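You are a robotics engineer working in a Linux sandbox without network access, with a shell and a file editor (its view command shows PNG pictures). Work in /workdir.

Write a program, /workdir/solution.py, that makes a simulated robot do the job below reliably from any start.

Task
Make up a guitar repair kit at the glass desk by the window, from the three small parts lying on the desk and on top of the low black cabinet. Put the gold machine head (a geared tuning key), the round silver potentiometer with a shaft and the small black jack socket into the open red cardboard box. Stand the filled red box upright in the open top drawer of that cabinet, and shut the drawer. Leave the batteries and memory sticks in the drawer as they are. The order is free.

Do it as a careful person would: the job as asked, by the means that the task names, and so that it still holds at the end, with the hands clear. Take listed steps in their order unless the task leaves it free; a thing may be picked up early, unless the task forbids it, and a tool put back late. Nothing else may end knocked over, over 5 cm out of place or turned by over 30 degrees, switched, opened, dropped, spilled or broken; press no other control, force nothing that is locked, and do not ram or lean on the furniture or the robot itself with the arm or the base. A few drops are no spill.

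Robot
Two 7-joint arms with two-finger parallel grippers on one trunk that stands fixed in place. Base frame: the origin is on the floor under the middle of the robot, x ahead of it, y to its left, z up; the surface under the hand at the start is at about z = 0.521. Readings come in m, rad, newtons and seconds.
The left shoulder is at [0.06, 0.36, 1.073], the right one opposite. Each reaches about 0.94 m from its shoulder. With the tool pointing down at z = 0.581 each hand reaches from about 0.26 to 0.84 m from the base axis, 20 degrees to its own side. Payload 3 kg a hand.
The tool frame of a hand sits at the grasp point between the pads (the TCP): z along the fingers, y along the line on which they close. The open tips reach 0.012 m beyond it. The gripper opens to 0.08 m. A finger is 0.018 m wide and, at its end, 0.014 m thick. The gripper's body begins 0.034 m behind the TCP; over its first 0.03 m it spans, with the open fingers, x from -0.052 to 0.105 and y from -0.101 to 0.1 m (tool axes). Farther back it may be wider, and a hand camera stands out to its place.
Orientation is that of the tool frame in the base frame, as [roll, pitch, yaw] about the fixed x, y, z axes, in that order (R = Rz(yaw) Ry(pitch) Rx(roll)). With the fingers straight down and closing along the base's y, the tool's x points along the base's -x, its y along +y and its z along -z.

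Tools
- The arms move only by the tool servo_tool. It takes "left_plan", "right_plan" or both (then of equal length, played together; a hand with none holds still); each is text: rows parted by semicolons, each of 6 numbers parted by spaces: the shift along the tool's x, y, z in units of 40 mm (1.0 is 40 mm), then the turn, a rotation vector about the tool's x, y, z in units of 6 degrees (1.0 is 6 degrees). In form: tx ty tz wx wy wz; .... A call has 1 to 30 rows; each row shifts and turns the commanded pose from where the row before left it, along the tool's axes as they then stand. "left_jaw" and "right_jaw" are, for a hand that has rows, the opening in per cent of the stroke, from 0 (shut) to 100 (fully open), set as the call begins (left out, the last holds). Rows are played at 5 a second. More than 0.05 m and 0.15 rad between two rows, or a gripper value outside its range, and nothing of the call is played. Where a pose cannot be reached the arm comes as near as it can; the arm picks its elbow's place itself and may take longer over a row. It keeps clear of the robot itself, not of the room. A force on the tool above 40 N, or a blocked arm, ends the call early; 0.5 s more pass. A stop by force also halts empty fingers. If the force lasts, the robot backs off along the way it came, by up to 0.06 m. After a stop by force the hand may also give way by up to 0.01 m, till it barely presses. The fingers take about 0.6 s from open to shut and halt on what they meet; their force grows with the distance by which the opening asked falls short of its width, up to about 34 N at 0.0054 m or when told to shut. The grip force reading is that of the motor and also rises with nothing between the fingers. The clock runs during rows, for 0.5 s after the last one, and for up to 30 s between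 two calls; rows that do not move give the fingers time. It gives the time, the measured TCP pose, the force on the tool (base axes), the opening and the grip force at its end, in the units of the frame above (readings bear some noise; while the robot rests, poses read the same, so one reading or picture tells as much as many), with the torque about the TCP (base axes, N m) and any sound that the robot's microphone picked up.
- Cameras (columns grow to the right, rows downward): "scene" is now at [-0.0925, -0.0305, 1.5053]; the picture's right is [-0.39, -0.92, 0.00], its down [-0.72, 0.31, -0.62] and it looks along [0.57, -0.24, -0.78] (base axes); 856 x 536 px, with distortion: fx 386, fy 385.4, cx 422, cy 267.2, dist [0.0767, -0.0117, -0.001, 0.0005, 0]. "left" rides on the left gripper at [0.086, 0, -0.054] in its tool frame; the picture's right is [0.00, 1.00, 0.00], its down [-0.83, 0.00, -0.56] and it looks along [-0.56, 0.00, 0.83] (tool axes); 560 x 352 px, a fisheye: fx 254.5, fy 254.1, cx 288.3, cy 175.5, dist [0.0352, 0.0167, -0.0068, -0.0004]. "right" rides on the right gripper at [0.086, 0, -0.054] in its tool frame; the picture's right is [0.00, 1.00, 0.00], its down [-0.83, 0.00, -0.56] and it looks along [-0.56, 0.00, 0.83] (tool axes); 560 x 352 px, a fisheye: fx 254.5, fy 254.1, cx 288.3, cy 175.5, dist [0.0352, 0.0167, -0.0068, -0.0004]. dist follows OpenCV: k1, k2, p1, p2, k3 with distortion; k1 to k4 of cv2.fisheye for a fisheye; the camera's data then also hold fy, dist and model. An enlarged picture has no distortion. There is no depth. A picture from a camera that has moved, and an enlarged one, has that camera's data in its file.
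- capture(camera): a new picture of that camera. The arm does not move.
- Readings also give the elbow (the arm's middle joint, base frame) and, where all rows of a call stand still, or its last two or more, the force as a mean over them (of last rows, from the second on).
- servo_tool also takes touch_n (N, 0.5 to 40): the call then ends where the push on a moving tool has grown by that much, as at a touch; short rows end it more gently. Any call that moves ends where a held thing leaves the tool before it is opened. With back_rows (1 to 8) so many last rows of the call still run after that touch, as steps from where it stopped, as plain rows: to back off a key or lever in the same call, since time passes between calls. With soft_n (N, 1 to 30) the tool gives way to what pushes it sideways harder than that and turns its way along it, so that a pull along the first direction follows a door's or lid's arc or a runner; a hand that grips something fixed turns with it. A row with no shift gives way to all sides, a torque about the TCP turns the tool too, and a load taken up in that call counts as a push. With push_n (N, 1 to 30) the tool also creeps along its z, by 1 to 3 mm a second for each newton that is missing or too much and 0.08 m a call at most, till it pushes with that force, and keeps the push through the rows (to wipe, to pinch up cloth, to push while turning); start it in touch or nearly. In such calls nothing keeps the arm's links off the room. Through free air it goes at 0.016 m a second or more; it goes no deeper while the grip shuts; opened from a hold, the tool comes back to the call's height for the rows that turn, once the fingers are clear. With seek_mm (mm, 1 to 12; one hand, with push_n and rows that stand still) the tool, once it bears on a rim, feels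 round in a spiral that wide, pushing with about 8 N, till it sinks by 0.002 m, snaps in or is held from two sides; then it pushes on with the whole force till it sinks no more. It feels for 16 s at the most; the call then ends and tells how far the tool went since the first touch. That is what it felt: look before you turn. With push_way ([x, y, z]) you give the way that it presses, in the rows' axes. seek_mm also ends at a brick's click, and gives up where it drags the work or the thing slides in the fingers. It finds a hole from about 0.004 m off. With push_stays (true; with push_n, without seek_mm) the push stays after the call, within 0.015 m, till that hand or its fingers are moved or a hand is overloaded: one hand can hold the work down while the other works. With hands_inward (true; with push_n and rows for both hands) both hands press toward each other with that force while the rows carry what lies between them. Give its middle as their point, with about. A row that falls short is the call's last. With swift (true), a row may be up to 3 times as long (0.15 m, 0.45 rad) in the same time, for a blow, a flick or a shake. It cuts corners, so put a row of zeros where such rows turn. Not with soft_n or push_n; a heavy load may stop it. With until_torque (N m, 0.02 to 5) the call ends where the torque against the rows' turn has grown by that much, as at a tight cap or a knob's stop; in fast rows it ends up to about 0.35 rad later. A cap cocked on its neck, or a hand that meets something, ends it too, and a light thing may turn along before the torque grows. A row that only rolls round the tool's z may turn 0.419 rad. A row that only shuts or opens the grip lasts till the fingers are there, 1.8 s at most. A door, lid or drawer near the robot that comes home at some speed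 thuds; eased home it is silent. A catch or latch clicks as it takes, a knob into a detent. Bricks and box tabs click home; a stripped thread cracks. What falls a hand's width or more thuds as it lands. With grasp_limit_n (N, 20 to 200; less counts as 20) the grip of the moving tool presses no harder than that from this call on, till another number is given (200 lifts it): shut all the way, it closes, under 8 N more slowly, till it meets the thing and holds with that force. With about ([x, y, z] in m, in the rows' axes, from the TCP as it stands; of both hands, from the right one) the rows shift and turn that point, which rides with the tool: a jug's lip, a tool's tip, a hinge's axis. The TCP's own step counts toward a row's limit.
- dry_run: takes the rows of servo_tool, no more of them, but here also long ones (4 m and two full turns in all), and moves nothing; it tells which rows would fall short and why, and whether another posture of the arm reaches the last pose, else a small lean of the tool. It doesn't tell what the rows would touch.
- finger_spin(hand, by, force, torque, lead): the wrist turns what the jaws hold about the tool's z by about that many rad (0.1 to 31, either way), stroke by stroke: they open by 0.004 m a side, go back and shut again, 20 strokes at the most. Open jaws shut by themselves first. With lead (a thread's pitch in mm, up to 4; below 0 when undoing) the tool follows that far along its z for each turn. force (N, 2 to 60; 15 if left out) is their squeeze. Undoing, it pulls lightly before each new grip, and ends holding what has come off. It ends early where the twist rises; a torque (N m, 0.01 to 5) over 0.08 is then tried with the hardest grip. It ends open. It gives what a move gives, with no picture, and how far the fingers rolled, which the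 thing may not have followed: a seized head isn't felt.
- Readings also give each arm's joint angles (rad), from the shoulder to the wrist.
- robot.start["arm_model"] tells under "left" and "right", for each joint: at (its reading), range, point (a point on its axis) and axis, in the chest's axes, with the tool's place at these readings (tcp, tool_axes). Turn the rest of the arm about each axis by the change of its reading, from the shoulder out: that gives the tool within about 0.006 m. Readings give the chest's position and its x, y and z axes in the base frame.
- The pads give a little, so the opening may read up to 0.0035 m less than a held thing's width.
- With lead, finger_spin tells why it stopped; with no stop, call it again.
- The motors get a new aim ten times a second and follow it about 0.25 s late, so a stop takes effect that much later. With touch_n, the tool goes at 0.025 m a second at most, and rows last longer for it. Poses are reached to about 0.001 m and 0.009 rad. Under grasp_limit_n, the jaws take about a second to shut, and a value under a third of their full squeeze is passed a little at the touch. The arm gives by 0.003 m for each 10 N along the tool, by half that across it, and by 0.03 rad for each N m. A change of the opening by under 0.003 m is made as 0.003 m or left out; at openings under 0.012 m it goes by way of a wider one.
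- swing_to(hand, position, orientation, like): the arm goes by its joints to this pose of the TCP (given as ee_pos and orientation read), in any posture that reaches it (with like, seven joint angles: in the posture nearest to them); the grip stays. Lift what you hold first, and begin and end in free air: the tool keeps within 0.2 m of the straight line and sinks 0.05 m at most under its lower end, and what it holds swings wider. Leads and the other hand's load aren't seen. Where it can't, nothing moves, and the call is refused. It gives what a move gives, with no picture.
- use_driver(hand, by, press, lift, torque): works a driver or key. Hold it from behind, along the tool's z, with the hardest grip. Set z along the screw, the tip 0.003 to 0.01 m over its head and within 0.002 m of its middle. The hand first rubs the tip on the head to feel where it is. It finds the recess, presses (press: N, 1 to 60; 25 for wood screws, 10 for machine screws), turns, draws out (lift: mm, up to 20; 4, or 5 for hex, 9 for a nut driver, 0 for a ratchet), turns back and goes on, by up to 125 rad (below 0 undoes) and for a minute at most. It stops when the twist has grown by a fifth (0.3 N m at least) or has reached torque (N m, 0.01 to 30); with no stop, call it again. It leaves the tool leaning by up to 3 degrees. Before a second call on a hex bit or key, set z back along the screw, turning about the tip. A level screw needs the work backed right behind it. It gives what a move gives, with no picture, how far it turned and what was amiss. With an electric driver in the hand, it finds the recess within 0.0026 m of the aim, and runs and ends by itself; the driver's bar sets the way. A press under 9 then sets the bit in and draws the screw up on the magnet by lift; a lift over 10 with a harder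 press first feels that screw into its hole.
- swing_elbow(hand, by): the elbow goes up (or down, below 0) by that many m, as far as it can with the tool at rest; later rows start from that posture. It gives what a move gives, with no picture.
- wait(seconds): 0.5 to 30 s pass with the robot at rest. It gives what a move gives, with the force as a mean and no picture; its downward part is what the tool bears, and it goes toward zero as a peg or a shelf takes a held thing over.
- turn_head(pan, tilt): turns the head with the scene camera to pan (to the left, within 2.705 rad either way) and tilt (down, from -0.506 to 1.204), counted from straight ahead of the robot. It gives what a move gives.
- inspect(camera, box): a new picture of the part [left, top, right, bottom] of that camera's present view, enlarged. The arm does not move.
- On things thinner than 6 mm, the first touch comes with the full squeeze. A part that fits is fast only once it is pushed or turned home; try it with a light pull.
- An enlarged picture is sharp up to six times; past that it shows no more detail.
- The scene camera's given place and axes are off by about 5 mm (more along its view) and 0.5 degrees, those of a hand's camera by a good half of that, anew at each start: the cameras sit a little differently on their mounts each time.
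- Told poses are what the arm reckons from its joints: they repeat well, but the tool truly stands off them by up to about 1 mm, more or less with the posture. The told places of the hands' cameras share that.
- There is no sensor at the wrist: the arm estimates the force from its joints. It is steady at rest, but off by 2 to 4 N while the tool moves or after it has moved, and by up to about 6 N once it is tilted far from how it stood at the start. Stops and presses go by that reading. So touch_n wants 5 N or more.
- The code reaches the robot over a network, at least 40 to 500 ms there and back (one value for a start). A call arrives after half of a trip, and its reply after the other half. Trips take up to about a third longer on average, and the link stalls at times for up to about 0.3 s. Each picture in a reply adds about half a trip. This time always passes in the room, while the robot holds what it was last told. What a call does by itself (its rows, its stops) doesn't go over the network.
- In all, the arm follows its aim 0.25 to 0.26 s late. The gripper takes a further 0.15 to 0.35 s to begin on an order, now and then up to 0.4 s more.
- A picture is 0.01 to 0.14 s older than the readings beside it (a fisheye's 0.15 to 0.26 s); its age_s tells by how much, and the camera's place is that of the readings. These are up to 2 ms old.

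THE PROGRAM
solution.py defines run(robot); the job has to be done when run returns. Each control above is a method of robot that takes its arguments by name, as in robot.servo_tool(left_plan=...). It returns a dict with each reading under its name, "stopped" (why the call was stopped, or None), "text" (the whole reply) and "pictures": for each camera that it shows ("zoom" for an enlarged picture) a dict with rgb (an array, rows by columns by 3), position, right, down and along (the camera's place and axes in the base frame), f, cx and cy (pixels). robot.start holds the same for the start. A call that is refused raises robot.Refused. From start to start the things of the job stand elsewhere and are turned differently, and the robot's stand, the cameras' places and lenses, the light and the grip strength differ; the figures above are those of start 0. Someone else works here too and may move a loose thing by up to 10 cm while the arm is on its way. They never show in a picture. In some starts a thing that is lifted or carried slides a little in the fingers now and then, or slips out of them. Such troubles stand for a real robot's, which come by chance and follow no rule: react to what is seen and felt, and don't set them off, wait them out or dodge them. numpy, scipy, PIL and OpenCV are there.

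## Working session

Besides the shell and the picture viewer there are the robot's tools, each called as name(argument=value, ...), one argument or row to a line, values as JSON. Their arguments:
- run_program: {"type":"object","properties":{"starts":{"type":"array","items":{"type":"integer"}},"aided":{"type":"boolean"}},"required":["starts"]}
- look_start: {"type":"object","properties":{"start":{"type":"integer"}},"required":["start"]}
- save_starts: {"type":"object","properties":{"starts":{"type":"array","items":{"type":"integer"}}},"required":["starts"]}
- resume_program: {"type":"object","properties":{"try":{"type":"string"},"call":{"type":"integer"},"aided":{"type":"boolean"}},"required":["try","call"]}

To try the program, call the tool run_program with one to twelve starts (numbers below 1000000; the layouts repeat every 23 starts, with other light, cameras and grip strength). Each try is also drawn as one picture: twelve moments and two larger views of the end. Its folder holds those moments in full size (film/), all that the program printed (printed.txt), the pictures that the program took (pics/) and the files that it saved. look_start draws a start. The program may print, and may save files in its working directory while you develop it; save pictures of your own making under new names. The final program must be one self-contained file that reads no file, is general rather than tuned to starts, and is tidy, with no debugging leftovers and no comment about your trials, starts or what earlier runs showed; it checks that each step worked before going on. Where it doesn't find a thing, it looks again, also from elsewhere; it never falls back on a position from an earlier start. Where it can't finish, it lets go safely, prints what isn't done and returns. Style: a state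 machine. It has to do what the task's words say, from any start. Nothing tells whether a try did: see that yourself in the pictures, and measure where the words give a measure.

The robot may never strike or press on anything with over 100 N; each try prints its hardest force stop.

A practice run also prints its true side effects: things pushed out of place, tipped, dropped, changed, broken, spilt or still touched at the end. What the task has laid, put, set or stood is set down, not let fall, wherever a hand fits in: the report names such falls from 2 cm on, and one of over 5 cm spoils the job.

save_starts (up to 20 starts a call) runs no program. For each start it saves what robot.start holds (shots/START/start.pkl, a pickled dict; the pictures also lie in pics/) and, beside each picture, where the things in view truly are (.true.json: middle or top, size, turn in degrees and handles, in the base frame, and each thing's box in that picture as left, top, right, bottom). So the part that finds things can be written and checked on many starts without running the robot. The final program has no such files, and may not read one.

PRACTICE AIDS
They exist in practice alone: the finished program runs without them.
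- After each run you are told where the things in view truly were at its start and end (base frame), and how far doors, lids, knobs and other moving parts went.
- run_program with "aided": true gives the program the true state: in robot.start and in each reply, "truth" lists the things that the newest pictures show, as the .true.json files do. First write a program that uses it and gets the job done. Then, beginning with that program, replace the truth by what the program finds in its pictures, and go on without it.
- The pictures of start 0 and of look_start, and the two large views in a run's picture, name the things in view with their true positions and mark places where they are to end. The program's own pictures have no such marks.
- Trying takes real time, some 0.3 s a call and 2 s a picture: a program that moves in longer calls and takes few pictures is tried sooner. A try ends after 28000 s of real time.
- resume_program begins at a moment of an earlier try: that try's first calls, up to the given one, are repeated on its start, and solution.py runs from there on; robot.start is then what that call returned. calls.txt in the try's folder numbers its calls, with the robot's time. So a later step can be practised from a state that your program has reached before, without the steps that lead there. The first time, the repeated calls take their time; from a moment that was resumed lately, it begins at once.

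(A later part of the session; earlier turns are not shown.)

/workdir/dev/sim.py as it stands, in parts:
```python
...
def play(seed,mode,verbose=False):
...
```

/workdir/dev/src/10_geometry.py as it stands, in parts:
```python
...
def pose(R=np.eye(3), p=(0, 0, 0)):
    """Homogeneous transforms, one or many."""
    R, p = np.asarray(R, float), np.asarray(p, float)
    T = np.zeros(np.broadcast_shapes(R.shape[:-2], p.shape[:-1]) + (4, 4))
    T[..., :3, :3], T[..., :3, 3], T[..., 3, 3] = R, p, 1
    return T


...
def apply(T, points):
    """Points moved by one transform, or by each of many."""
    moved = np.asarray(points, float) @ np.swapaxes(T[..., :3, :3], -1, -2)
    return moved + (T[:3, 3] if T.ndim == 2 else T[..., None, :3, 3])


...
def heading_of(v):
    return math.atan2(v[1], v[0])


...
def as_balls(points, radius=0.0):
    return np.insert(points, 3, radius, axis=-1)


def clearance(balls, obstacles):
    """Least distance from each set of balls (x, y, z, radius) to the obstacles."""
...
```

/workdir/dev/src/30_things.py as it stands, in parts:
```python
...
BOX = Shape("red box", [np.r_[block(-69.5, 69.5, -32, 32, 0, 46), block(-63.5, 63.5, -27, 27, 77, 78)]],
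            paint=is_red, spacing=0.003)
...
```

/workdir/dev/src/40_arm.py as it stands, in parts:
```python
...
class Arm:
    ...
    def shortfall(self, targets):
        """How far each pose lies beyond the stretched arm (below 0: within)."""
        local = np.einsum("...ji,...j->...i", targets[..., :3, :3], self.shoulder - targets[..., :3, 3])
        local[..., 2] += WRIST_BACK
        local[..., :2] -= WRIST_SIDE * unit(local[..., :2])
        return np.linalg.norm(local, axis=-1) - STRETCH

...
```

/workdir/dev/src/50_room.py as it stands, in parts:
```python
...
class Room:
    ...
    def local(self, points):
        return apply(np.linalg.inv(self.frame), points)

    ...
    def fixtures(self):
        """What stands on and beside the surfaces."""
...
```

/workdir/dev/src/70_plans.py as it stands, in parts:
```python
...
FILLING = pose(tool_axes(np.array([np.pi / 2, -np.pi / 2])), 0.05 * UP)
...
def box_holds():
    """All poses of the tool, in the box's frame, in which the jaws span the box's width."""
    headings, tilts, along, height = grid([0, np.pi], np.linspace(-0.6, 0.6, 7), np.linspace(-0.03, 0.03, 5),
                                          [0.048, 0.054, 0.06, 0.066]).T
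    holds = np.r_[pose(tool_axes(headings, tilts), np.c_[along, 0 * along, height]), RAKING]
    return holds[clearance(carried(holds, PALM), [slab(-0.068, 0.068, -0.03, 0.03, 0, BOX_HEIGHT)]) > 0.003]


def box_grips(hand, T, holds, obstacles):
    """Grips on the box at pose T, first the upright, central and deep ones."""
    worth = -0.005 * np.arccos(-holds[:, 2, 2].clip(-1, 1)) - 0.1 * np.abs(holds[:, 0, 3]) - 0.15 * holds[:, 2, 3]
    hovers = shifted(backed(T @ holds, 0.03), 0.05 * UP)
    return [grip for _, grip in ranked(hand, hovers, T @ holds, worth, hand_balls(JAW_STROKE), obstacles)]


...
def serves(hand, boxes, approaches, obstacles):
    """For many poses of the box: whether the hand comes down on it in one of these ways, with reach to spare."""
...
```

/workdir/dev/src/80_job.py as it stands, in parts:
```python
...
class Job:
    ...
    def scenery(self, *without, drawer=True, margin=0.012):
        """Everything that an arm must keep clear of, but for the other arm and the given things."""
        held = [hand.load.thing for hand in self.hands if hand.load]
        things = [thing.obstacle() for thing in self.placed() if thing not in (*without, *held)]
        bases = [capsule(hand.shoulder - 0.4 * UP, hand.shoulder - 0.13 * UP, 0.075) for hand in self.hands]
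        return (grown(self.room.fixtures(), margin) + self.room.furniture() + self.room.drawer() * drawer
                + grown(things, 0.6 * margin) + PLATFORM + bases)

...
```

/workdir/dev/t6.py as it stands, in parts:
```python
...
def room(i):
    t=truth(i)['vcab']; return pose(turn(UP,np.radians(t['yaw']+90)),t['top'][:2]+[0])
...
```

```bash
cd /workdir/dev; cat > t49.py <<'E'
from sim import *
s,job=play(111,2)
np.set_printoptions(precision=3,suppress=True)
for t in job.things: print(t.name, job.room.local(t.spot), round(np.degrees(heading_of((np.linalg.inv(job.room.frame)@t.pose)[:,0]))), [round(np.linalg.norm(t.spot-h.shoulder),3) for h in job.hands], t.given_up)
for h in job.hands:
    holds=box_holds(); print(h.name,'shortfall',h.shortfall(job.box.pose@holds).min(), len(box_grips(h,job.box.pose,holds,job.scenery(job.box))), len(box_grips(h,job.box.pose,holds,job.scenery(job.box,margin=.004))), serves(h,job.box.pose[None],FILLING,job.scenery(job.box)))
print('lamp clearance',clearance(as_balls(apply(job.box.pose,BOX.points)),job.room.fixtures()))
E
OMP_NUM_THREADS=1 python t49.py | cut -c1-200; sed -n 22,30p sim.py | cut -c1-260
```

```text
111 FAIL 2s    ['choose: there is no place for the box that the hands can work at', 'Not done: the jack socket is not known to be in the box; the potentiometer is not known to be in the box; the machi
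red box [0.072 0.408 0.75 ] 89 [np.float64(0.904), np.float64(1.026)] True
jack socket [-0.052  0.613  0.75 ] -103 [np.float64(0.767), np.float64(1.058)] True
potentiometer [0.081 0.625 0.75 ] -45 [np.float64(0.89), np.float64(1.158)] True
machine head [0.126 0.027 0.69 ] -75 [np.float64(1.117), np.float64(0.967)] True
left shortfall 0.023487143328495552 0 0 [False]
right shortfall 0.08559149649474285 0 0 [False]
lamp clearance 0.07321472470535684
    def fits(s,sh,T,far=.945):
        P=np.insert(apply(T,sh.points[::6]),3,0,axis=1)
        return s.room.inset(P[:,:3],T[2,3]).min()>.004 and clearance(P,s.room.fixtures()+[s.thing(o).obstacle() for o in s.T if o is not sh and o not in s.inside])>.02 and min(np.linalg.norm(T[:3,3]+.035*UP-h.shoulder) for h in s.arms.values())<(.9 if sh is BO
    def reply(s,stopped=None):
        s.calls+=1
        for n,h in s.arms.items():
            T=h.forward(s.q[n]); s.now=dict(s.now,**{n+'_ee_pos':T[:3,3],n+'_orientation':Rotation.from_matrix(T[:3,:3]).as_euler('xyz'),n+'_joint angles':s.q[n],n+'_grip_width':s.jaw[n],'stopped':stopped})
        return s.now
    def wait(s,**k): return s.reply()
```

```bash
cd /workdir; cmp solution.py dev/final_v4.py && echo v4
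```

```text
v4
```

run_program(
  starts=[184,185,186,187,188,189,190,191,192,193,194,195],
)

```text
start 184: the program ran to its end; ended at 264 s after 135 calls; force stops 0; side effects: none; picture: runs/057_start184/film.png
truly, at the start (base frame, m): spare machine head middle [0.767, -0.546, 0.708], turned 86.0 degrees; tea box middle [0.699, -0.05, 0.789], turned -157.0 degrees; two hundred fifty k potentiometer middle [0.62, 0.28, 0.765], turned 68.0 degrees; jack socket middle [0.756, 0.09, 0.758], turned -72.0 degrees; vcab top [0.579, -0.488, 0.521], turned -90.0 degrees; vase cabinet top drawer middle [0.52, -0.488, 0.563], slid to 0.3 (shut 0.0, open 0.328); desk lamp arm middle [0.913, 0.039, 1.136], turned to -0.0 degrees (shut -25.0, open 20.0); desk lamp switch middle [0.871, -0.086, 0.791], turned to 7.0 degrees (shut -7.0, open 7.0); desk lamp middle [0.913, -0.086, 0.933], turned 0.0 degrees
truly, at the end (base frame, m): spare machine head middle [0.825, -0.486, 0.558], turned 84.0 degrees; tea box middle [0.809, -0.481, 0.56], turned 179.0 degrees; vase cabinet top drawer middle [0.82, -0.488, 0.563], slid to -0.0 (shut 0.0, open 0.328)
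truly, parts that move: vase cabinet top drawer slides from 0 (shut) to 328 (open) mm: 300 at the start, -0 to 300 on the way, -0 at the end; desk lamp arm turns from -25 (shut) to 20 (open) degrees: -0 at the start, -0 to -0 on the way, -0 at the end; desk lamp switch turns from -7 (shut) to 7 (open) degrees: 7 at the start, 7 to 7 on the way, 7 at the end; inner tower top drawer slides from 0 (shut) to 296 (open) mm: 0 at the start, 0 to 0 on the way, 0 at the end; outer tower top drawer slides from 0 (shut) to 296 (open) mm: 0 at the start, 0 to 0 on the way, 0 at the end; printer power button slides from 0 (shut) to 2 (open) mm: -0 at the start, -0 to -0 on the way, -0 at the end; vase cabinet middle drawer slides from 0 (shut) to 328 (open) mm: 0 at the start, 0 to 0 on the way, 0 at the end; vase cabinet lock turns from 0 (shut) to 90 (open) degrees: -0 at the start, -0 to -0 on the way, 0 at the end
The kit is in the drawer and the drawer is shut.

start 185: the program ran to its end; ended at 343 s after 177 calls; force stops 0; side effects: none; picture: runs/057_start185/film.png
truly, at the start (base frame, m): spare machine head middle [0.772, -0.51, 0.708], turned -148.0 degrees; tea box middle [0.748, 0.092, 0.789], turned -52.0 degrees; two hundred fifty k potentiometer middle [0.706, 0.266, 0.765], turned 41.0 degrees; jack socket middle [0.666, 0.321, 0.758], turned 126.0 degrees; vcab top [0.579, -0.388, 0.521], turned -90.0 degrees; vase cabinet top drawer middle [0.52, -0.388, 0.563], slid to 0.3 (shut 0.0, open 0.328); desk lamp arm middle [0.913, 0.139, 1.136], turned to -0.0 degrees (shut -25.0, open 20.0); desk lamp switch middle [0.871, 0.014, 0.791], turned to 7.0 degrees (shut -7.0, open 7.0)
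truly, at the end (base frame, m): spare machine head middle [0.823, -0.392, 0.558], turned 76.0 degrees; tea box middle [0.814, -0.39, 0.56], turned -179.0 degrees; vase cabinet top drawer middle [0.82, -0.388, 0.563], slid to -0.0 (shut 0.0, open 0.328); printer power button middle [0.697, -0.78, 1.055], slid to -0.0 (shut 0.0, open 0.002)
truly, parts that move: vase cabinet top drawer slides from 0 (shut) to 328 (open) mm: 300 at the start, -0 to 300 on the way, -0 at the end; desk lamp arm turns from -25 (shut) to 20 (open) degrees: -0 at the start, -0 to -0 on the way, -0 at the end; desk lamp switch turns from -7 (shut) to 7 (open) degrees: 7 at the start, 7 to 7 on the way, 7 at the end; printer power button slides from 0 (shut) to 2 (open) mm: -0 at the start, -0 to -0 on the way, -0 at the end; inner tower top drawer slides from 0 (shut) to 296 (open) mm: 0 at the start, 0 to 0 on the way, 0 at the end; outer tower top drawer slides from 0 (shut) to 296 (open) mm: 0 at the start, 0 to 0 on the way, 0 at the end; vase cabinet lock turns from 0 (shut) to 90 (open) degrees: -0 at the start, -0 to -0 on the way, 0 at the end; laminator heat knob turns from 0 (shut) to 270 (open) degrees: 0 at the start, 0 to 0 on the way, 0 at the end
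The kit is in the drawer and the drawer is shut.

start 186: the program ran to its end; ended at 341 s after 161 calls; force stops 0; side effects: none; picture: runs/057_start186/film.png
truly, at the start (base frame, m): spare machine head middle [0.878, -0.257, 0.708], turned -10.0 degrees; tea box middle [0.836, 0.089, 0.789], turned -50.0 degrees; two hundred fifty k potentiometer middle [0.879, 0.366, 0.765], turned 67.0 degrees; jack socket middle [0.849, 0.262, 0.758], turned 162.0 degrees; vcab top [0.729, -0.338, 0.521], turned -90.0 degrees; vase cabinet top drawer middle [0.67, -0.338, 0.563], slid to 0.3 (shut 0.0, open 0.328); desk lamp arm middle [1.063, 0.189, 1.136], turned to -0.0 degrees (shut -25.0, open 20.0)
truly, at the end (base frame, m): spare machine head middle [0.958, -0.343, 0.554], turned -97.0 degrees; tea box middle [0.961, -0.34, 0.56], turned 179.0 degrees; vase cabinet top drawer middle [0.97, -0.338, 0.563], slid to -0.0 (shut 0.0, open 0.328)
truly, parts that move: vase cabinet top drawer slides from 0 (shut) to 328 (open) mm: 300 at the start, -0 to 300 on the way, -0 at the end; desk lamp arm turns from -25 (shut) to 20 (open) degrees: -0 at the start, -0 to -0 on the way, -0 at the end; desk lamp switch turns from -7 (shut) to 7 (open) degrees: 7 at the start, 7 to 7 on the way, 7 at the end; outer tower top drawer slides from 0 (shut) to 296 (open) mm: 0 at the start, 0 to 0 on the way, 0 at the end; inner tower top drawer slides from 0 (shut) to 296 (open) mm: 0 at the start, 0 to 0 on the way, 0 at the end; printer power button slides from 0 (shut) to 2 (open) mm: -0 at the start, -0 to -0 on the way, -0 at the end; printer copy button slides from 0 (shut) to 2 (open) mm: -0 at the start, -0 to -0 on the way, -0 at the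 end; printer scan button slides from 0 (shut) to 2 (open) mm: -0 at the start, -0 to -0 on the way, -0 at the end
pick_part: the fingers missed the potentiometer
The kit is in the drawer and the drawer is shut.

start 187: the program ran to its end; ended at 316 s after 166 calls; force stops 0; side effects: none; picture: runs/057_start187/film.png
truly, at the start (base frame, m): spare machine head middle [0.794, -0.431, 0.708], turned 180.0 degrees; tea box middle [0.71, -0.109, 0.789], turned -107.0 degrees; two hundred fifty k potentiometer middle [0.578, 0.347, 0.765], turned 89.0 degrees; jack socket middle [0.835, 0.331, 0.758], turned 144.0 degrees; vcab top [0.579, -0.438, 0.521], turned -90.0 degrees; vase cabinet top drawer middle [0.52, -0.438, 0.563], slid to 0.3 (shut 0.0, open 0.328)
truly, at the end (base frame, m): spare machine head middle [0.82, -0.439, 0.554], turned 100.0 degrees; tea box middle [0.82, -0.437, 0.56], turned 180.0 degrees; vase cabinet top drawer middle [0.82, -0.438, 0.563], slid to -0.0 (shut 0.0, open 0.328); printer power button middle [0.697, -0.83, 1.055], slid to -0.0 (shut 0.0, open 0.002)
truly, parts that move: vase cabinet top drawer slides from 0 (shut) to 328 (open) mm: 300 at the start, -0 to 300 on the way, -0 at the end; printer power button slides from 0 (shut) to 2 (open) mm: -0 at the start, -0 to -0 on the way, -0 at the end; desk lamp switch turns from -7 (shut) to 7 (open) degrees: 7 at the start, 7 to 7 on the way, 7 at the end; desk lamp arm turns from -25 (shut) to 20 (open) degrees: -0 at the start, -0 to -0 on the way, -0 at the end; outer tower top drawer slides from 0 (shut) to 296 (open) mm: 0 at the start, 0 to 0 on the way, 0 at the end; inner tower top drawer slides from 0 (shut) to 296 (open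) mm: 0 at the start, 0 to 0 on the way, 0 at the end; vase cabinet middle drawer slides from 0 (shut) to 328 (open) mm: 0 at the start, 0 to 0 on the way, 0 at the end; vase cabinet lock turns from 0 (shut) to 90 (open) degrees: 0 at the start, 0 to 0 on the way, 0 at the end
The kit is in the drawer and the drawer is shut.

start 188: the program ran to its end; ended at 307 s after 146 calls; force stops 0; side effects: none; picture: runs/057_start188/film.png
truly, at the start (base frame, m): spare machine head middle [0.779, -0.347, 0.708], turned -7.0 degrees; tea box middle [0.59, 0.207, 0.789], turned 155.0 degrees; two hundred fifty k potentiometer middle [0.774, 0.143, 0.765], turned 85.0 degrees; jack socket middle [0.697, 0.289, 0.758], turned -39.0 degrees; vcab top [0.579, -0.388, 0.521], turned -90.0 degrees; vase cabinet top drawer middle [0.52, -0.388, 0.563], slid to 0.3 (shut 0.0, open 0.328)
truly, at the end (base frame, m): spare machine head middle [0.825, -0.391, 0.558], turned 76.0 degrees; tea box middle [0.815, -0.389, 0.56], turned 180.0 degrees; vase cabinet top drawer middle [0.82, -0.388, 0.563], slid to -0.0 (shut 0.0, open 0.328); printer power button middle [0.697, -0.78, 1.055], slid to -0.0 (shut 0.0, open 0.002); computer mouse middle [0.305, 0.775, 0.675], turned 20.0 degrees
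truly, parts that move: vase cabinet top drawer slides from 0 (shut) to 328 (open) mm: 300 at the start, -0 to 300 on the way, -0 at the end; printer power button slides from 0 (shut) to 2 (open) mm: -0 at the start, -0 to -0 on the way, -0 at the end; desk lamp arm turns from -25 (shut) to 20 (open) degrees: -0 at the start, -0 to -0 on the way, -0 at the end; desk lamp switch turns from -7 (shut) to 7 (open) degrees: 7 at the start, 7 to 7 on the way, 7 at the end; inner tower top drawer slides from 0 (shut) to 296 (open) mm: 0 at the start, 0 to 0 on the way, 0 at the end; outer tower top drawer slides from 0 (shut) to 296 (open) mm: 0 at the start, 0 to 0 on the way, 0 at the end; vase cabinet middle drawer slides from 0 (shut) to 328 (open) mm: 0 at the start, 0 to 0 on the way, 0 at the end; vase cabinet lock turns from 0 (shut) to 90 (open) degrees: -0 at the start, -0 to -0 on the way, 0 at the end
pick_part: the fingers missed the potentiometer
The kit is in the drawer and the drawer is shut.

start 189: the program ran to its end; ended at 305 s after 147 calls; force stops 0; side effects: none; picture: runs/057_start189/film.png
truly, at the start (base frame, m): spare machine head middle [0.896, -0.646, 0.708], turned 130.0 degrees; tea box middle [0.565, -0.045, 0.789], turned 91.0 degrees; two hundred fifty k potentiometer middle [0.712, 0.16, 0.765], turned 123.0 degrees; jack socket middle [0.837, 0.12, 0.758], turned -78.0 degrees; vcab top [0.579, -0.488, 0.521], turned -90.0 degrees; vase cabinet top drawer middle [0.52, -0.488, 0.563], slid to 0.3 (shut 0.0, open 0.328); desk lamp arm middle [0.913, 0.039, 1.136], turned to -0.0 degrees (shut -25.0, open 20.0); desk lamp switch middle [0.871, -0.086, 0.791], turned to 7.0 degrees (shut -7.0, open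 7.0); desk lamp middle [0.913, -0.086, 0.933], turned 0.0 degrees
truly, at the end (base frame, m): spare machine head middle [0.821, -0.493, 0.564], turned 104.0 degrees; tea box middle [0.814, -0.486, 0.56], turned 0.0 degrees; vase cabinet top drawer middle [0.82, -0.488, 0.563], slid to 0.0 (shut 0.0, open 0.328)
truly, parts that move: vase cabinet top drawer slides from 0 (shut) to 328 (open) mm: 300 at the start, -0 to 300 on the way, 0 at the end; desk lamp arm turns from -25 (shut) to 20 (open) degrees: -0 at the start, -0 to -0 on the way, -0 at the end; desk lamp switch turns from -7 (shut) to 7 (open) degrees: 7 at the start, 7 to 7 on the way, 7 at the end; inner tower top drawer slides from 0 (shut) to 296 (open) mm: 0 at the start, 0 to 0 on the way, 0 at the end; outer tower top drawer slides from 0 (shut) to 296 (open) mm: 0 at the start, 0 to 0 on the way, 0 at the end; printer power button slides from 0 (shut) to 2 (open) mm: -0 at the start, -0 to -0 on the way, -0 at the end; vase cabinet middle drawer slides from 0 (shut) to 328 (open) mm: 0 at the start, 0 to 0 on the way, 0 at the end; printer paper cassette slides from 0 (shut) to 268 (open) mm: 0 at the start, 0 to 0 on the way, 0 at the end
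The kit is in the drawer and the drawer is shut.

start 190: the program ran to its end; ended at 374 s after 163 calls; force stops 0; side effects: none; picture: runs/057_start190/film.png
truly, at the start (base frame, m): spare machine head middle [0.834, -0.634, 0.708], turned 160.0 degrees; tea box middle [0.626, -0.192, 0.789], turned 127.0 degrees; two hundred fifty k potentiometer middle [0.555, 0.22, 0.765], turned -64.0 degrees; jack socket middle [0.772, 0.086, 0.758], turned -166.0 degrees; vcab top [0.579, -0.538, 0.521], turned -90.0 degrees; vase cabinet top drawer middle [0.52, -0.538, 0.563], slid to 0.3 (shut 0.0, open 0.328)
truly, at the end (base frame, m): spare machine head middle [0.832, -0.56, 0.542], turned 88.0 degrees; tea box middle [0.814, -0.54, 0.56], turned 178.0 degrees; vase cabinet top drawer middle [0.82, -0.538, 0.563], slid to -0.0 (shut 0.0, open 0.328); computer mouse middle [0.305, 0.625, 0.675], turned 20.0 degrees
truly, parts that move: vase cabinet top drawer slides from 0 (shut) to 328 (open) mm: 300 at the start, -0 to 300 on the way, -0 at the end; desk lamp arm turns from -25 (shut) to 20 (open) degrees: -0 at the start, -0 to -0 on the way, -0 at the end; printer power button slides from 0 (shut) to 2 (open) mm: -0 at the start, -0 to -0 on the way, -0 at the end; desk lamp switch turns from -7 (shut) to 7 (open) degrees: 7 at the start, 7 to 7 on the way, 7 at the end; outer tower top drawer slides from 0 (shut) to 296 (open) mm: 0 at the start, 0 to 0 on the way, 0 at the end; inner tower top drawer slides from 0 (shut) to 296 (open) mm: 0 at the start, 0 to 0 on the way, 0 at the end; printer paper cassette slides from 0 (shut) to 268 (open) mm: 0 at the start, 0 to 0 on the way, 0 at the end; vase cabinet middle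 drawer slides from 0 (shut) to 328 (open) mm: 0 at the start, 0 to 0 on the way, 0 at the end
The kit is in the drawer and the drawer is shut.

start 191: the program ran to its end; ended at 384 s after 191 calls; force stops 0; side effects: none; picture: runs/057_start191/film.png
truly, at the start (base frame, m): spare machine head middle [0.908, -0.389, 0.708], turned 136.0 degrees; tea box middle [0.698, 0.117, 0.789], turned -47.0 degrees; two hundred fifty k potentiometer middle [0.771, 0.319, 0.765], turned 57.0 degrees; jack socket middle [0.7, 0.269, 0.758], turned -153.0 degrees; vcab top [0.679, -0.388, 0.521], turned -90.0 degrees; vase cabinet top drawer middle [0.62, -0.388, 0.563], slid to 0.3 (shut 0.0, open 0.328); desk lamp arm middle [1.013, 0.139, 1.136], turned to -0.0 degrees (shut -25.0, open 20.0)
truly, at the end (base frame, m): spare machine head middle [0.918, -0.398, 0.545], turned 39.0 degrees; tea box middle [0.922, -0.387, 0.56], turned -180.0 degrees; vase cabinet top drawer middle [0.92, -0.388, 0.563], slid to -0.0 (shut 0.0, open 0.328)
truly, parts that move: vase cabinet top drawer slides from 0 (shut) to 328 (open) mm: 300 at the start, -0 to 300 on the way, -0 at the end; desk lamp arm turns from -25 (shut) to 20 (open) degrees: -0 at the start, -0 to -0 on the way, -0 at the end; printer power button slides from 0 (shut) to 2 (open) mm: -0 at the start, -0 to -0 on the way, -0 at the end; desk lamp switch turns from -7 (shut) to 7 (open) degrees: 7 at the start, 7 to 7 on the way, 7 at the end; inner tower top drawer slides from 0 (shut) to 296 (open) mm: 0 at the start, 0 to 0 on the way, 0 at the end; outer tower top drawer slides from 0 (shut) to 296 (open) mm: 0 at the start, 0 to 0 on the way, 0 at the end; vase cabinet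 lock turns from 0 (shut) to 90 (open) degrees: -0 at the start, -0 to -0 on the way, 0 at the end; printer paper cassette slides from 0 (shut) to 268 (open) mm: 0 at the start, 0 to 0 on the way, 0 at the end
The kit is in the drawer and the drawer is shut.

start 192: the program ran to its end; ended at 510 s after 252 calls; force stops 0; side effects: none; picture: runs/057_start192/film.png
truly, at the start (base frame, m): spare machine head middle [0.918, -0.311, 0.708], turned 13.0 degrees; tea box middle [0.819, 0.026, 0.789], turned -174.0 degrees; two hundred fifty k potentiometer middle [0.787, 0.197, 0.765], turned -44.0 degrees; jack socket middle [0.949, 0.284, 0.758], turned -156.0 degrees; vcab top [0.679, -0.388, 0.521], turned -90.0 degrees; vase cabinet top drawer middle [0.62, -0.388, 0.563], slid to 0.3 (shut 0.0, open 0.328); desk lamp arm middle [1.013, 0.139, 1.136], turned to -0.0 degrees (shut -25.0, open 20.0)
truly, at the end (base frame, m): spare machine head middle [0.899, -0.374, 0.541], turned -19.0 degrees; tea box middle [0.908, -0.371, 0.56], turned -1.0 degrees; vase cabinet top drawer middle [0.92, -0.388, 0.563], slid to -0.0 (shut 0.0, open 0.328)
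truly, parts that move: vase cabinet top drawer slides from 0 (shut) to 328 (open) mm: 300 at the start, -0 to 300 on the way, -0 at the end; desk lamp arm turns from -25 (shut) to 20 (open) degrees: -0 at the start, -0 to -0 on the way, -0 at the end; printer power button slides from 0 (shut) to 2 (open) mm: -0 at the start, -0 to -0 on the way, -0 at the end; desk lamp switch turns from -7 (shut) to 7 (open) degrees: 7 at the start, 7 to 7 on the way, 7 at the end; outer tower top drawer slides from 0 (shut) to 296 (open) mm: 0 at the start, 0 to 0 on the way, 0 at the end; inner tower top drawer slides from 0 (shut) to 296 (open) mm: 0 at the start, 0 to 0 on the way, 0 at the end; vase cabinet lock turns from 0 (shut) to 90 (open) degrees: -0 at the start, -0 to -0 on the way, 0 at the end; vase cabinet middle drawer slides from 0 (shut) to 328 (open) mm: 0 at the start, 0 to 0 on the way, 0 at the end
put_part: the machine head slipped from the fingers about 0.04 m above the surface
The kit is in the drawer and the drawer is shut.

start 193: the program ran to its end; ended at 414 s after 202 calls; force stops 0; side effects: none; picture: runs/057_start193/film.png
truly, at the start (base frame, m): spare machine head middle [0.899, -0.235, 0.708], turned 154.0 degrees; tea box middle [0.736, 0.182, 0.789], turned -140.0 degrees; two hundred fifty k potentiometer middle [0.62, 0.257, 0.765], turned -162.0 degrees; jack socket middle [0.854, 0.29, 0.758], turned -75.0 degrees; vcab top [0.579, -0.388, 0.521], turned -90.0 degrees; vase cabinet top drawer middle [0.52, -0.388, 0.563], slid to 0.3 (shut 0.0, open 0.328); desk lamp arm middle [0.913, 0.139, 1.136], turned to -0.0 degrees (shut -25.0, open 20.0)
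truly, at the end (base frame, m): spare machine head middle [0.812, -0.403, 0.542], turned 74.0 degrees; tea box middle [0.816, -0.388, 0.56], turned 0.0 degrees; vase cabinet top drawer middle [0.82, -0.388, 0.563], slid to -0.0 (shut 0.0, open 0.328)
truly, parts that move: vase cabinet top drawer slides from 0 (shut) to 328 (open) mm: 300 at the start, -0 to 300 on the way, -0 at the end; desk lamp arm turns from -25 (shut) to 20 (open) degrees: -0 at the start, -0 to -0 on the way, -0 at the end; printer power button slides from 0 (shut) to 2 (open) mm: -0 at the start, -0 to -0 on the way, -0 at the end; monitor power button slides from 0 (shut) to 2 (open) mm: -0 at the start, -0 to -0 on the way, -0 at the end; inner tower top drawer slides from 0 (shut) to 296 (open) mm: 0 at the start, 0 to 0 on the way, 0 at the end; desk lamp switch turns from -7 (shut) to 7 (open) degrees: 7 at the start, 7 to 7 on the way, 7 at the end; outer tower top drawer slides from 0 (shut) to 296 (open) mm: 0 at the start, 0 to 0 on the way, 0 at the end; vase cabinet middle drawer slides from 0 (shut) to 328 (open) mm: 0 at the start, 0 to 0 on the way, 0 at the end
The kit is in the drawer and the drawer is shut.

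start 194: the program ran to its end; ended at 297 s after 141 calls; force stops 0; side effects: none; picture: runs/057_start194/film.png
truly, at the start (base frame, m): spare machine head middle [0.847, -0.519, 0.708], turned -43.0 degrees; tea box middle [0.737, 0.014, 0.789], turned 50.0 degrees; two hundred fifty k potentiometer middle [0.667, 0.181, 0.765], turned -70.0 degrees; jack socket middle [0.812, 0.277, 0.758], turned 74.0 degrees; vcab top [0.579, -0.388, 0.521], turned -90.0 degrees; vase cabinet top drawer middle [0.52, -0.388, 0.563], slid to 0.3 (shut 0.0, open 0.328); printer power button middle [0.697, -0.78, 1.055], slid to -0.0 (shut 0.0, open 0.002)
truly, at the end (base frame, m): spare machine head middle [0.824, -0.384, 0.554], turned 77.0 degrees; tea box middle [0.817, -0.39, 0.56], turned 0.0 degrees; vase cabinet top drawer middle [0.82, -0.388, 0.563], slid to -0.0 (shut 0.0, open 0.328); printer power button middle [0.697, -0.78, 1.055], slid to -0.0 (shut 0.0, open 0.002)
truly, parts that move: vase cabinet top drawer slides from 0 (shut) to 328 (open) mm: 300 at the start, -0 to 300 on the way, -0 at the end; printer power button slides from 0 (shut) to 2 (open) mm: -0 at the start, -0 to -0 on the way, -0 at the end; desk lamp arm turns from -25 (shut) to 20 (open) degrees: -0 at the start, -0 to -0 on the way, -0 at the end; inner tower top drawer slides from 0 (shut) to 296 (open) mm: 0 at the start, 0 to 0 on the way, 0 at the end; desk lamp switch turns from -7 (shut) to 7 (open) degrees: 7 at the start, 7 to 7 on the way, 7 at the end; outer tower top drawer slides from 0 (shut) to 296 (open) mm: 0 at the start, 0 to 0 on the way, 0 at the end; printer paper cassette slides from 0 (shut) to 268 (open) mm: 0 at the start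, 0 to 0 on the way, 0 at the end; laminator heat knob turns from 0 (shut) to 270 (open) degrees: 0 at the start, 0 to 0 on the way, 0 at the end
The kit is in the drawer and the drawer is shut.

start 195: the program ran to its end; ended at 337 s after 169 calls; force stops 0; side effects: none; picture: runs/057_start195/film.png
truly, at the start (base frame, m): spare machine head middle [0.923, -0.496, 0.708], turned 20.0 degrees; tea box middle [0.82, 0.151, 0.789], turned 44.0 degrees; two hundred fifty k potentiometer middle [0.709, 0.346, 0.765], turned -24.0 degrees; jack socket middle [0.891, 0.271, 0.758], turned 87.0 degrees; vcab top [0.679, -0.388, 0.521], turned -90.0 degrees; vase cabinet top drawer middle [0.62, -0.388, 0.563], slid to 0.3 (shut 0.0, open 0.328); desk lamp arm middle [1.013, 0.139, 1.136], turned to -0.0 degrees (shut -25.0, open 20.0)
truly, at the end (base frame, m): spare machine head middle [0.928, -0.366, 0.542], turned 90.0 degrees; tea box middle [0.911, -0.386, 0.56], turned 0.0 degrees; vase cabinet top drawer middle [0.92, -0.388, 0.563], slid to -0.0 (shut 0.0, open 0.328)
truly, parts that move: vase cabinet top drawer slides from 0 (shut) to 328 (open) mm: 300 at the start, -0 to 300 on the way, -0 at the end; desk lamp arm turns from -25 (shut) to 20 (open) degrees: -0 at the start, -0 to -0 on the way, -0 at the end; desk lamp switch turns from -7 (shut) to 7 (open) degrees: 7 at the start, 7 to 7 on the way, 7 at the end; outer tower top drawer slides from 0 (shut) to 296 (open) mm: 0 at the start, 0 to 0 on the way, 0 at the end; inner tower top drawer slides from 0 (shut) to 296 (open) mm: 0 at the start, 0 to 0 on the way, 0 at the end; printer power button slides from 0 (shut) to 2 (open) mm: -0 at the start,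 -0 to -0 on the way, -0 at the end; printer copy button slides from 0 (shut) to 2 (open) mm: -0 at the start, -0 to -0 on the way, -0 at the end; laminator heat knob turns from 0 (shut) to 270 (open) degrees: 0 at the start, 0 to 0 on the way, 0 at the end
pick_part: the fingers missed the potentiometer
The kit is in the drawer and the drawer is shut.
```

```bash
cd /workdir; cmp solution.py dev/final_v4.py && echo same; wc solution.py; cat dev/stub_inside.py; ls runs | tail -20; ls runs/057_start186; cat runs/057_start186/calls.txt | tail -40
```

```text
same
 1911 11600 97718 solution.py
import numpy as np
def run(robot):
    seen = {t["name"]: t for t in robot.start.get("truth") or []}
    for c in ("left", "right", "scene"):
        seen.update({t["name"]: t for t in robot.capture(camera=c).get("truth") or []})
    box = seen.get("tea box")
    if not box:
        print("no box", list(seen)); return
    a = np.radians(box["yaw"]); R = np.array([[np.cos(a), -np.sin(a), 0], [np.sin(a), np.cos(a), 0], [0, 0, 1]])
    print("BOX", box["centre"], "tilt", box.get("tilt"))
    for n in ("spare machine head", "two hundred fifty k potentiometer", "jack socket"):
        print(n[-13:], ((np.array(seen[n]["centre"]) - box["centre"]) @ R * 1000).round() if n in seen else "not listed")
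053_start178
053_start179
053_start180
053_start181
053_start182
053_start183
054_start177
056_start177
057_start184
057_start185
057_start186
057_start187
057_start188
057_start189
057_start190
057_start191
057_start192
057_start193
057_start194
057_start195
calls.txt
film
film.png
pics
printed.txt
solution.py
122 254.8 s servo_tool
123 256.9 s servo_tool
124 257.9 s servo_tool
125 259.2 s servo_tool
126 260.5 s servo_tool
127 264.6 s servo_tool
128 268.4 s servo_tool
129 271.7 s servo_tool
130 274.1 s servo_tool
131 275.7 s wait
132 277.0 s servo_tool
133 279.4 s servo_tool
134 280.6 s wait
135 280.8 s capture
136 282.2 s servo_tool
137 284.2 s swing_to
138 286.1 s swing_to
139 287.3 s wait
140 287.5 s capture
141 291.3 s servo_tool
142 293.7 s swing_to
143 295.9 s swing_to
144 300.4 s servo_tool
145 305.3 s servo_tool
146 310.3 s servo_tool
147 315.0 s servo_tool
148 319.4 s servo_tool
149 321.4 s servo_tool
150 322.8 s servo_tool
151 324.9 s servo_tool
152 326.6 s servo_tool
153 328.5 s swing_to
154 330.4 s swing_to
155 331.6 s wait
156 331.9 s capture
157 333.8 s swing_to
158 335.2 s swing_to
159 337.3 s swing_to
160 339.7 s swing_to
161 341.1 s swing_to
```

```bash
cd /workdir; for s in $(seq 184 195); do echo "== $s"; grep -n capture runs/057_start$s/calls.txt | tail -5 | awk '{print $1,$2}' | tr '\n' ';'; echo; done; cat runs/057_start186/printed.txt; sed -n '/^def /p' solution.py | wc -l; ls runs/057_start186/pics | tail
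```

```text
== 184
104:104 203.4;105:105 203.8;110:110 211.0;115:115 215.8;132:132 258.3;
== 185
133:133 252.0;137:137 258.8;152:152 289.0;157:157 294.5;173:173 336.9;
== 186
116:116 241.8;120:120 249.1;135:135 280.8;140:140 287.5;156:156 331.9;
== 187
125:125 232.2;126:126 232.6;140:140 261.2;145:145 266.8;162:162 309.8;
== 188
103:103 211.4;107:107 218.5;122:122 252.8;127:127 258.9;143:143 301.0;
== 189
102:102 206.6;107:107 214.6;122:122 247.7;127:127 253.6;144:144 298.8;
== 190
119:119 263.9;123:123 272.1;138:138 309.8;143:143 317.1;160:160 367.0;
== 191
160:160 315.2;161:161 315.8;166:166 323.7;170:170 328.4;187:187 377.2;
== 192
208:208 423.3;213:213 431.3;227:227 457.1;232:232 462.6;248:248 503.6;
== 193
135:135 268.3;141:141 276.3;176:176 349.0;183:183 361.9;199:199 407.0;
== 194
99:99 201.5;100:100 202.2;115:115 235.6;120:120 241.9;137:137 289.4;
== 195
137:137 271.4;138:138 271.9;143:143 279.5;148:148 285.3;165:165 330.8;
pick_part: the fingers missed the potentiometer
The kit is in the drawer and the drawer is shut.
49
143_right.json
143_right.png
147_right.json
147_right.png
164_right.json
164_right.png
170_right.json
170_right.png
188_right.json
188_right.png
```

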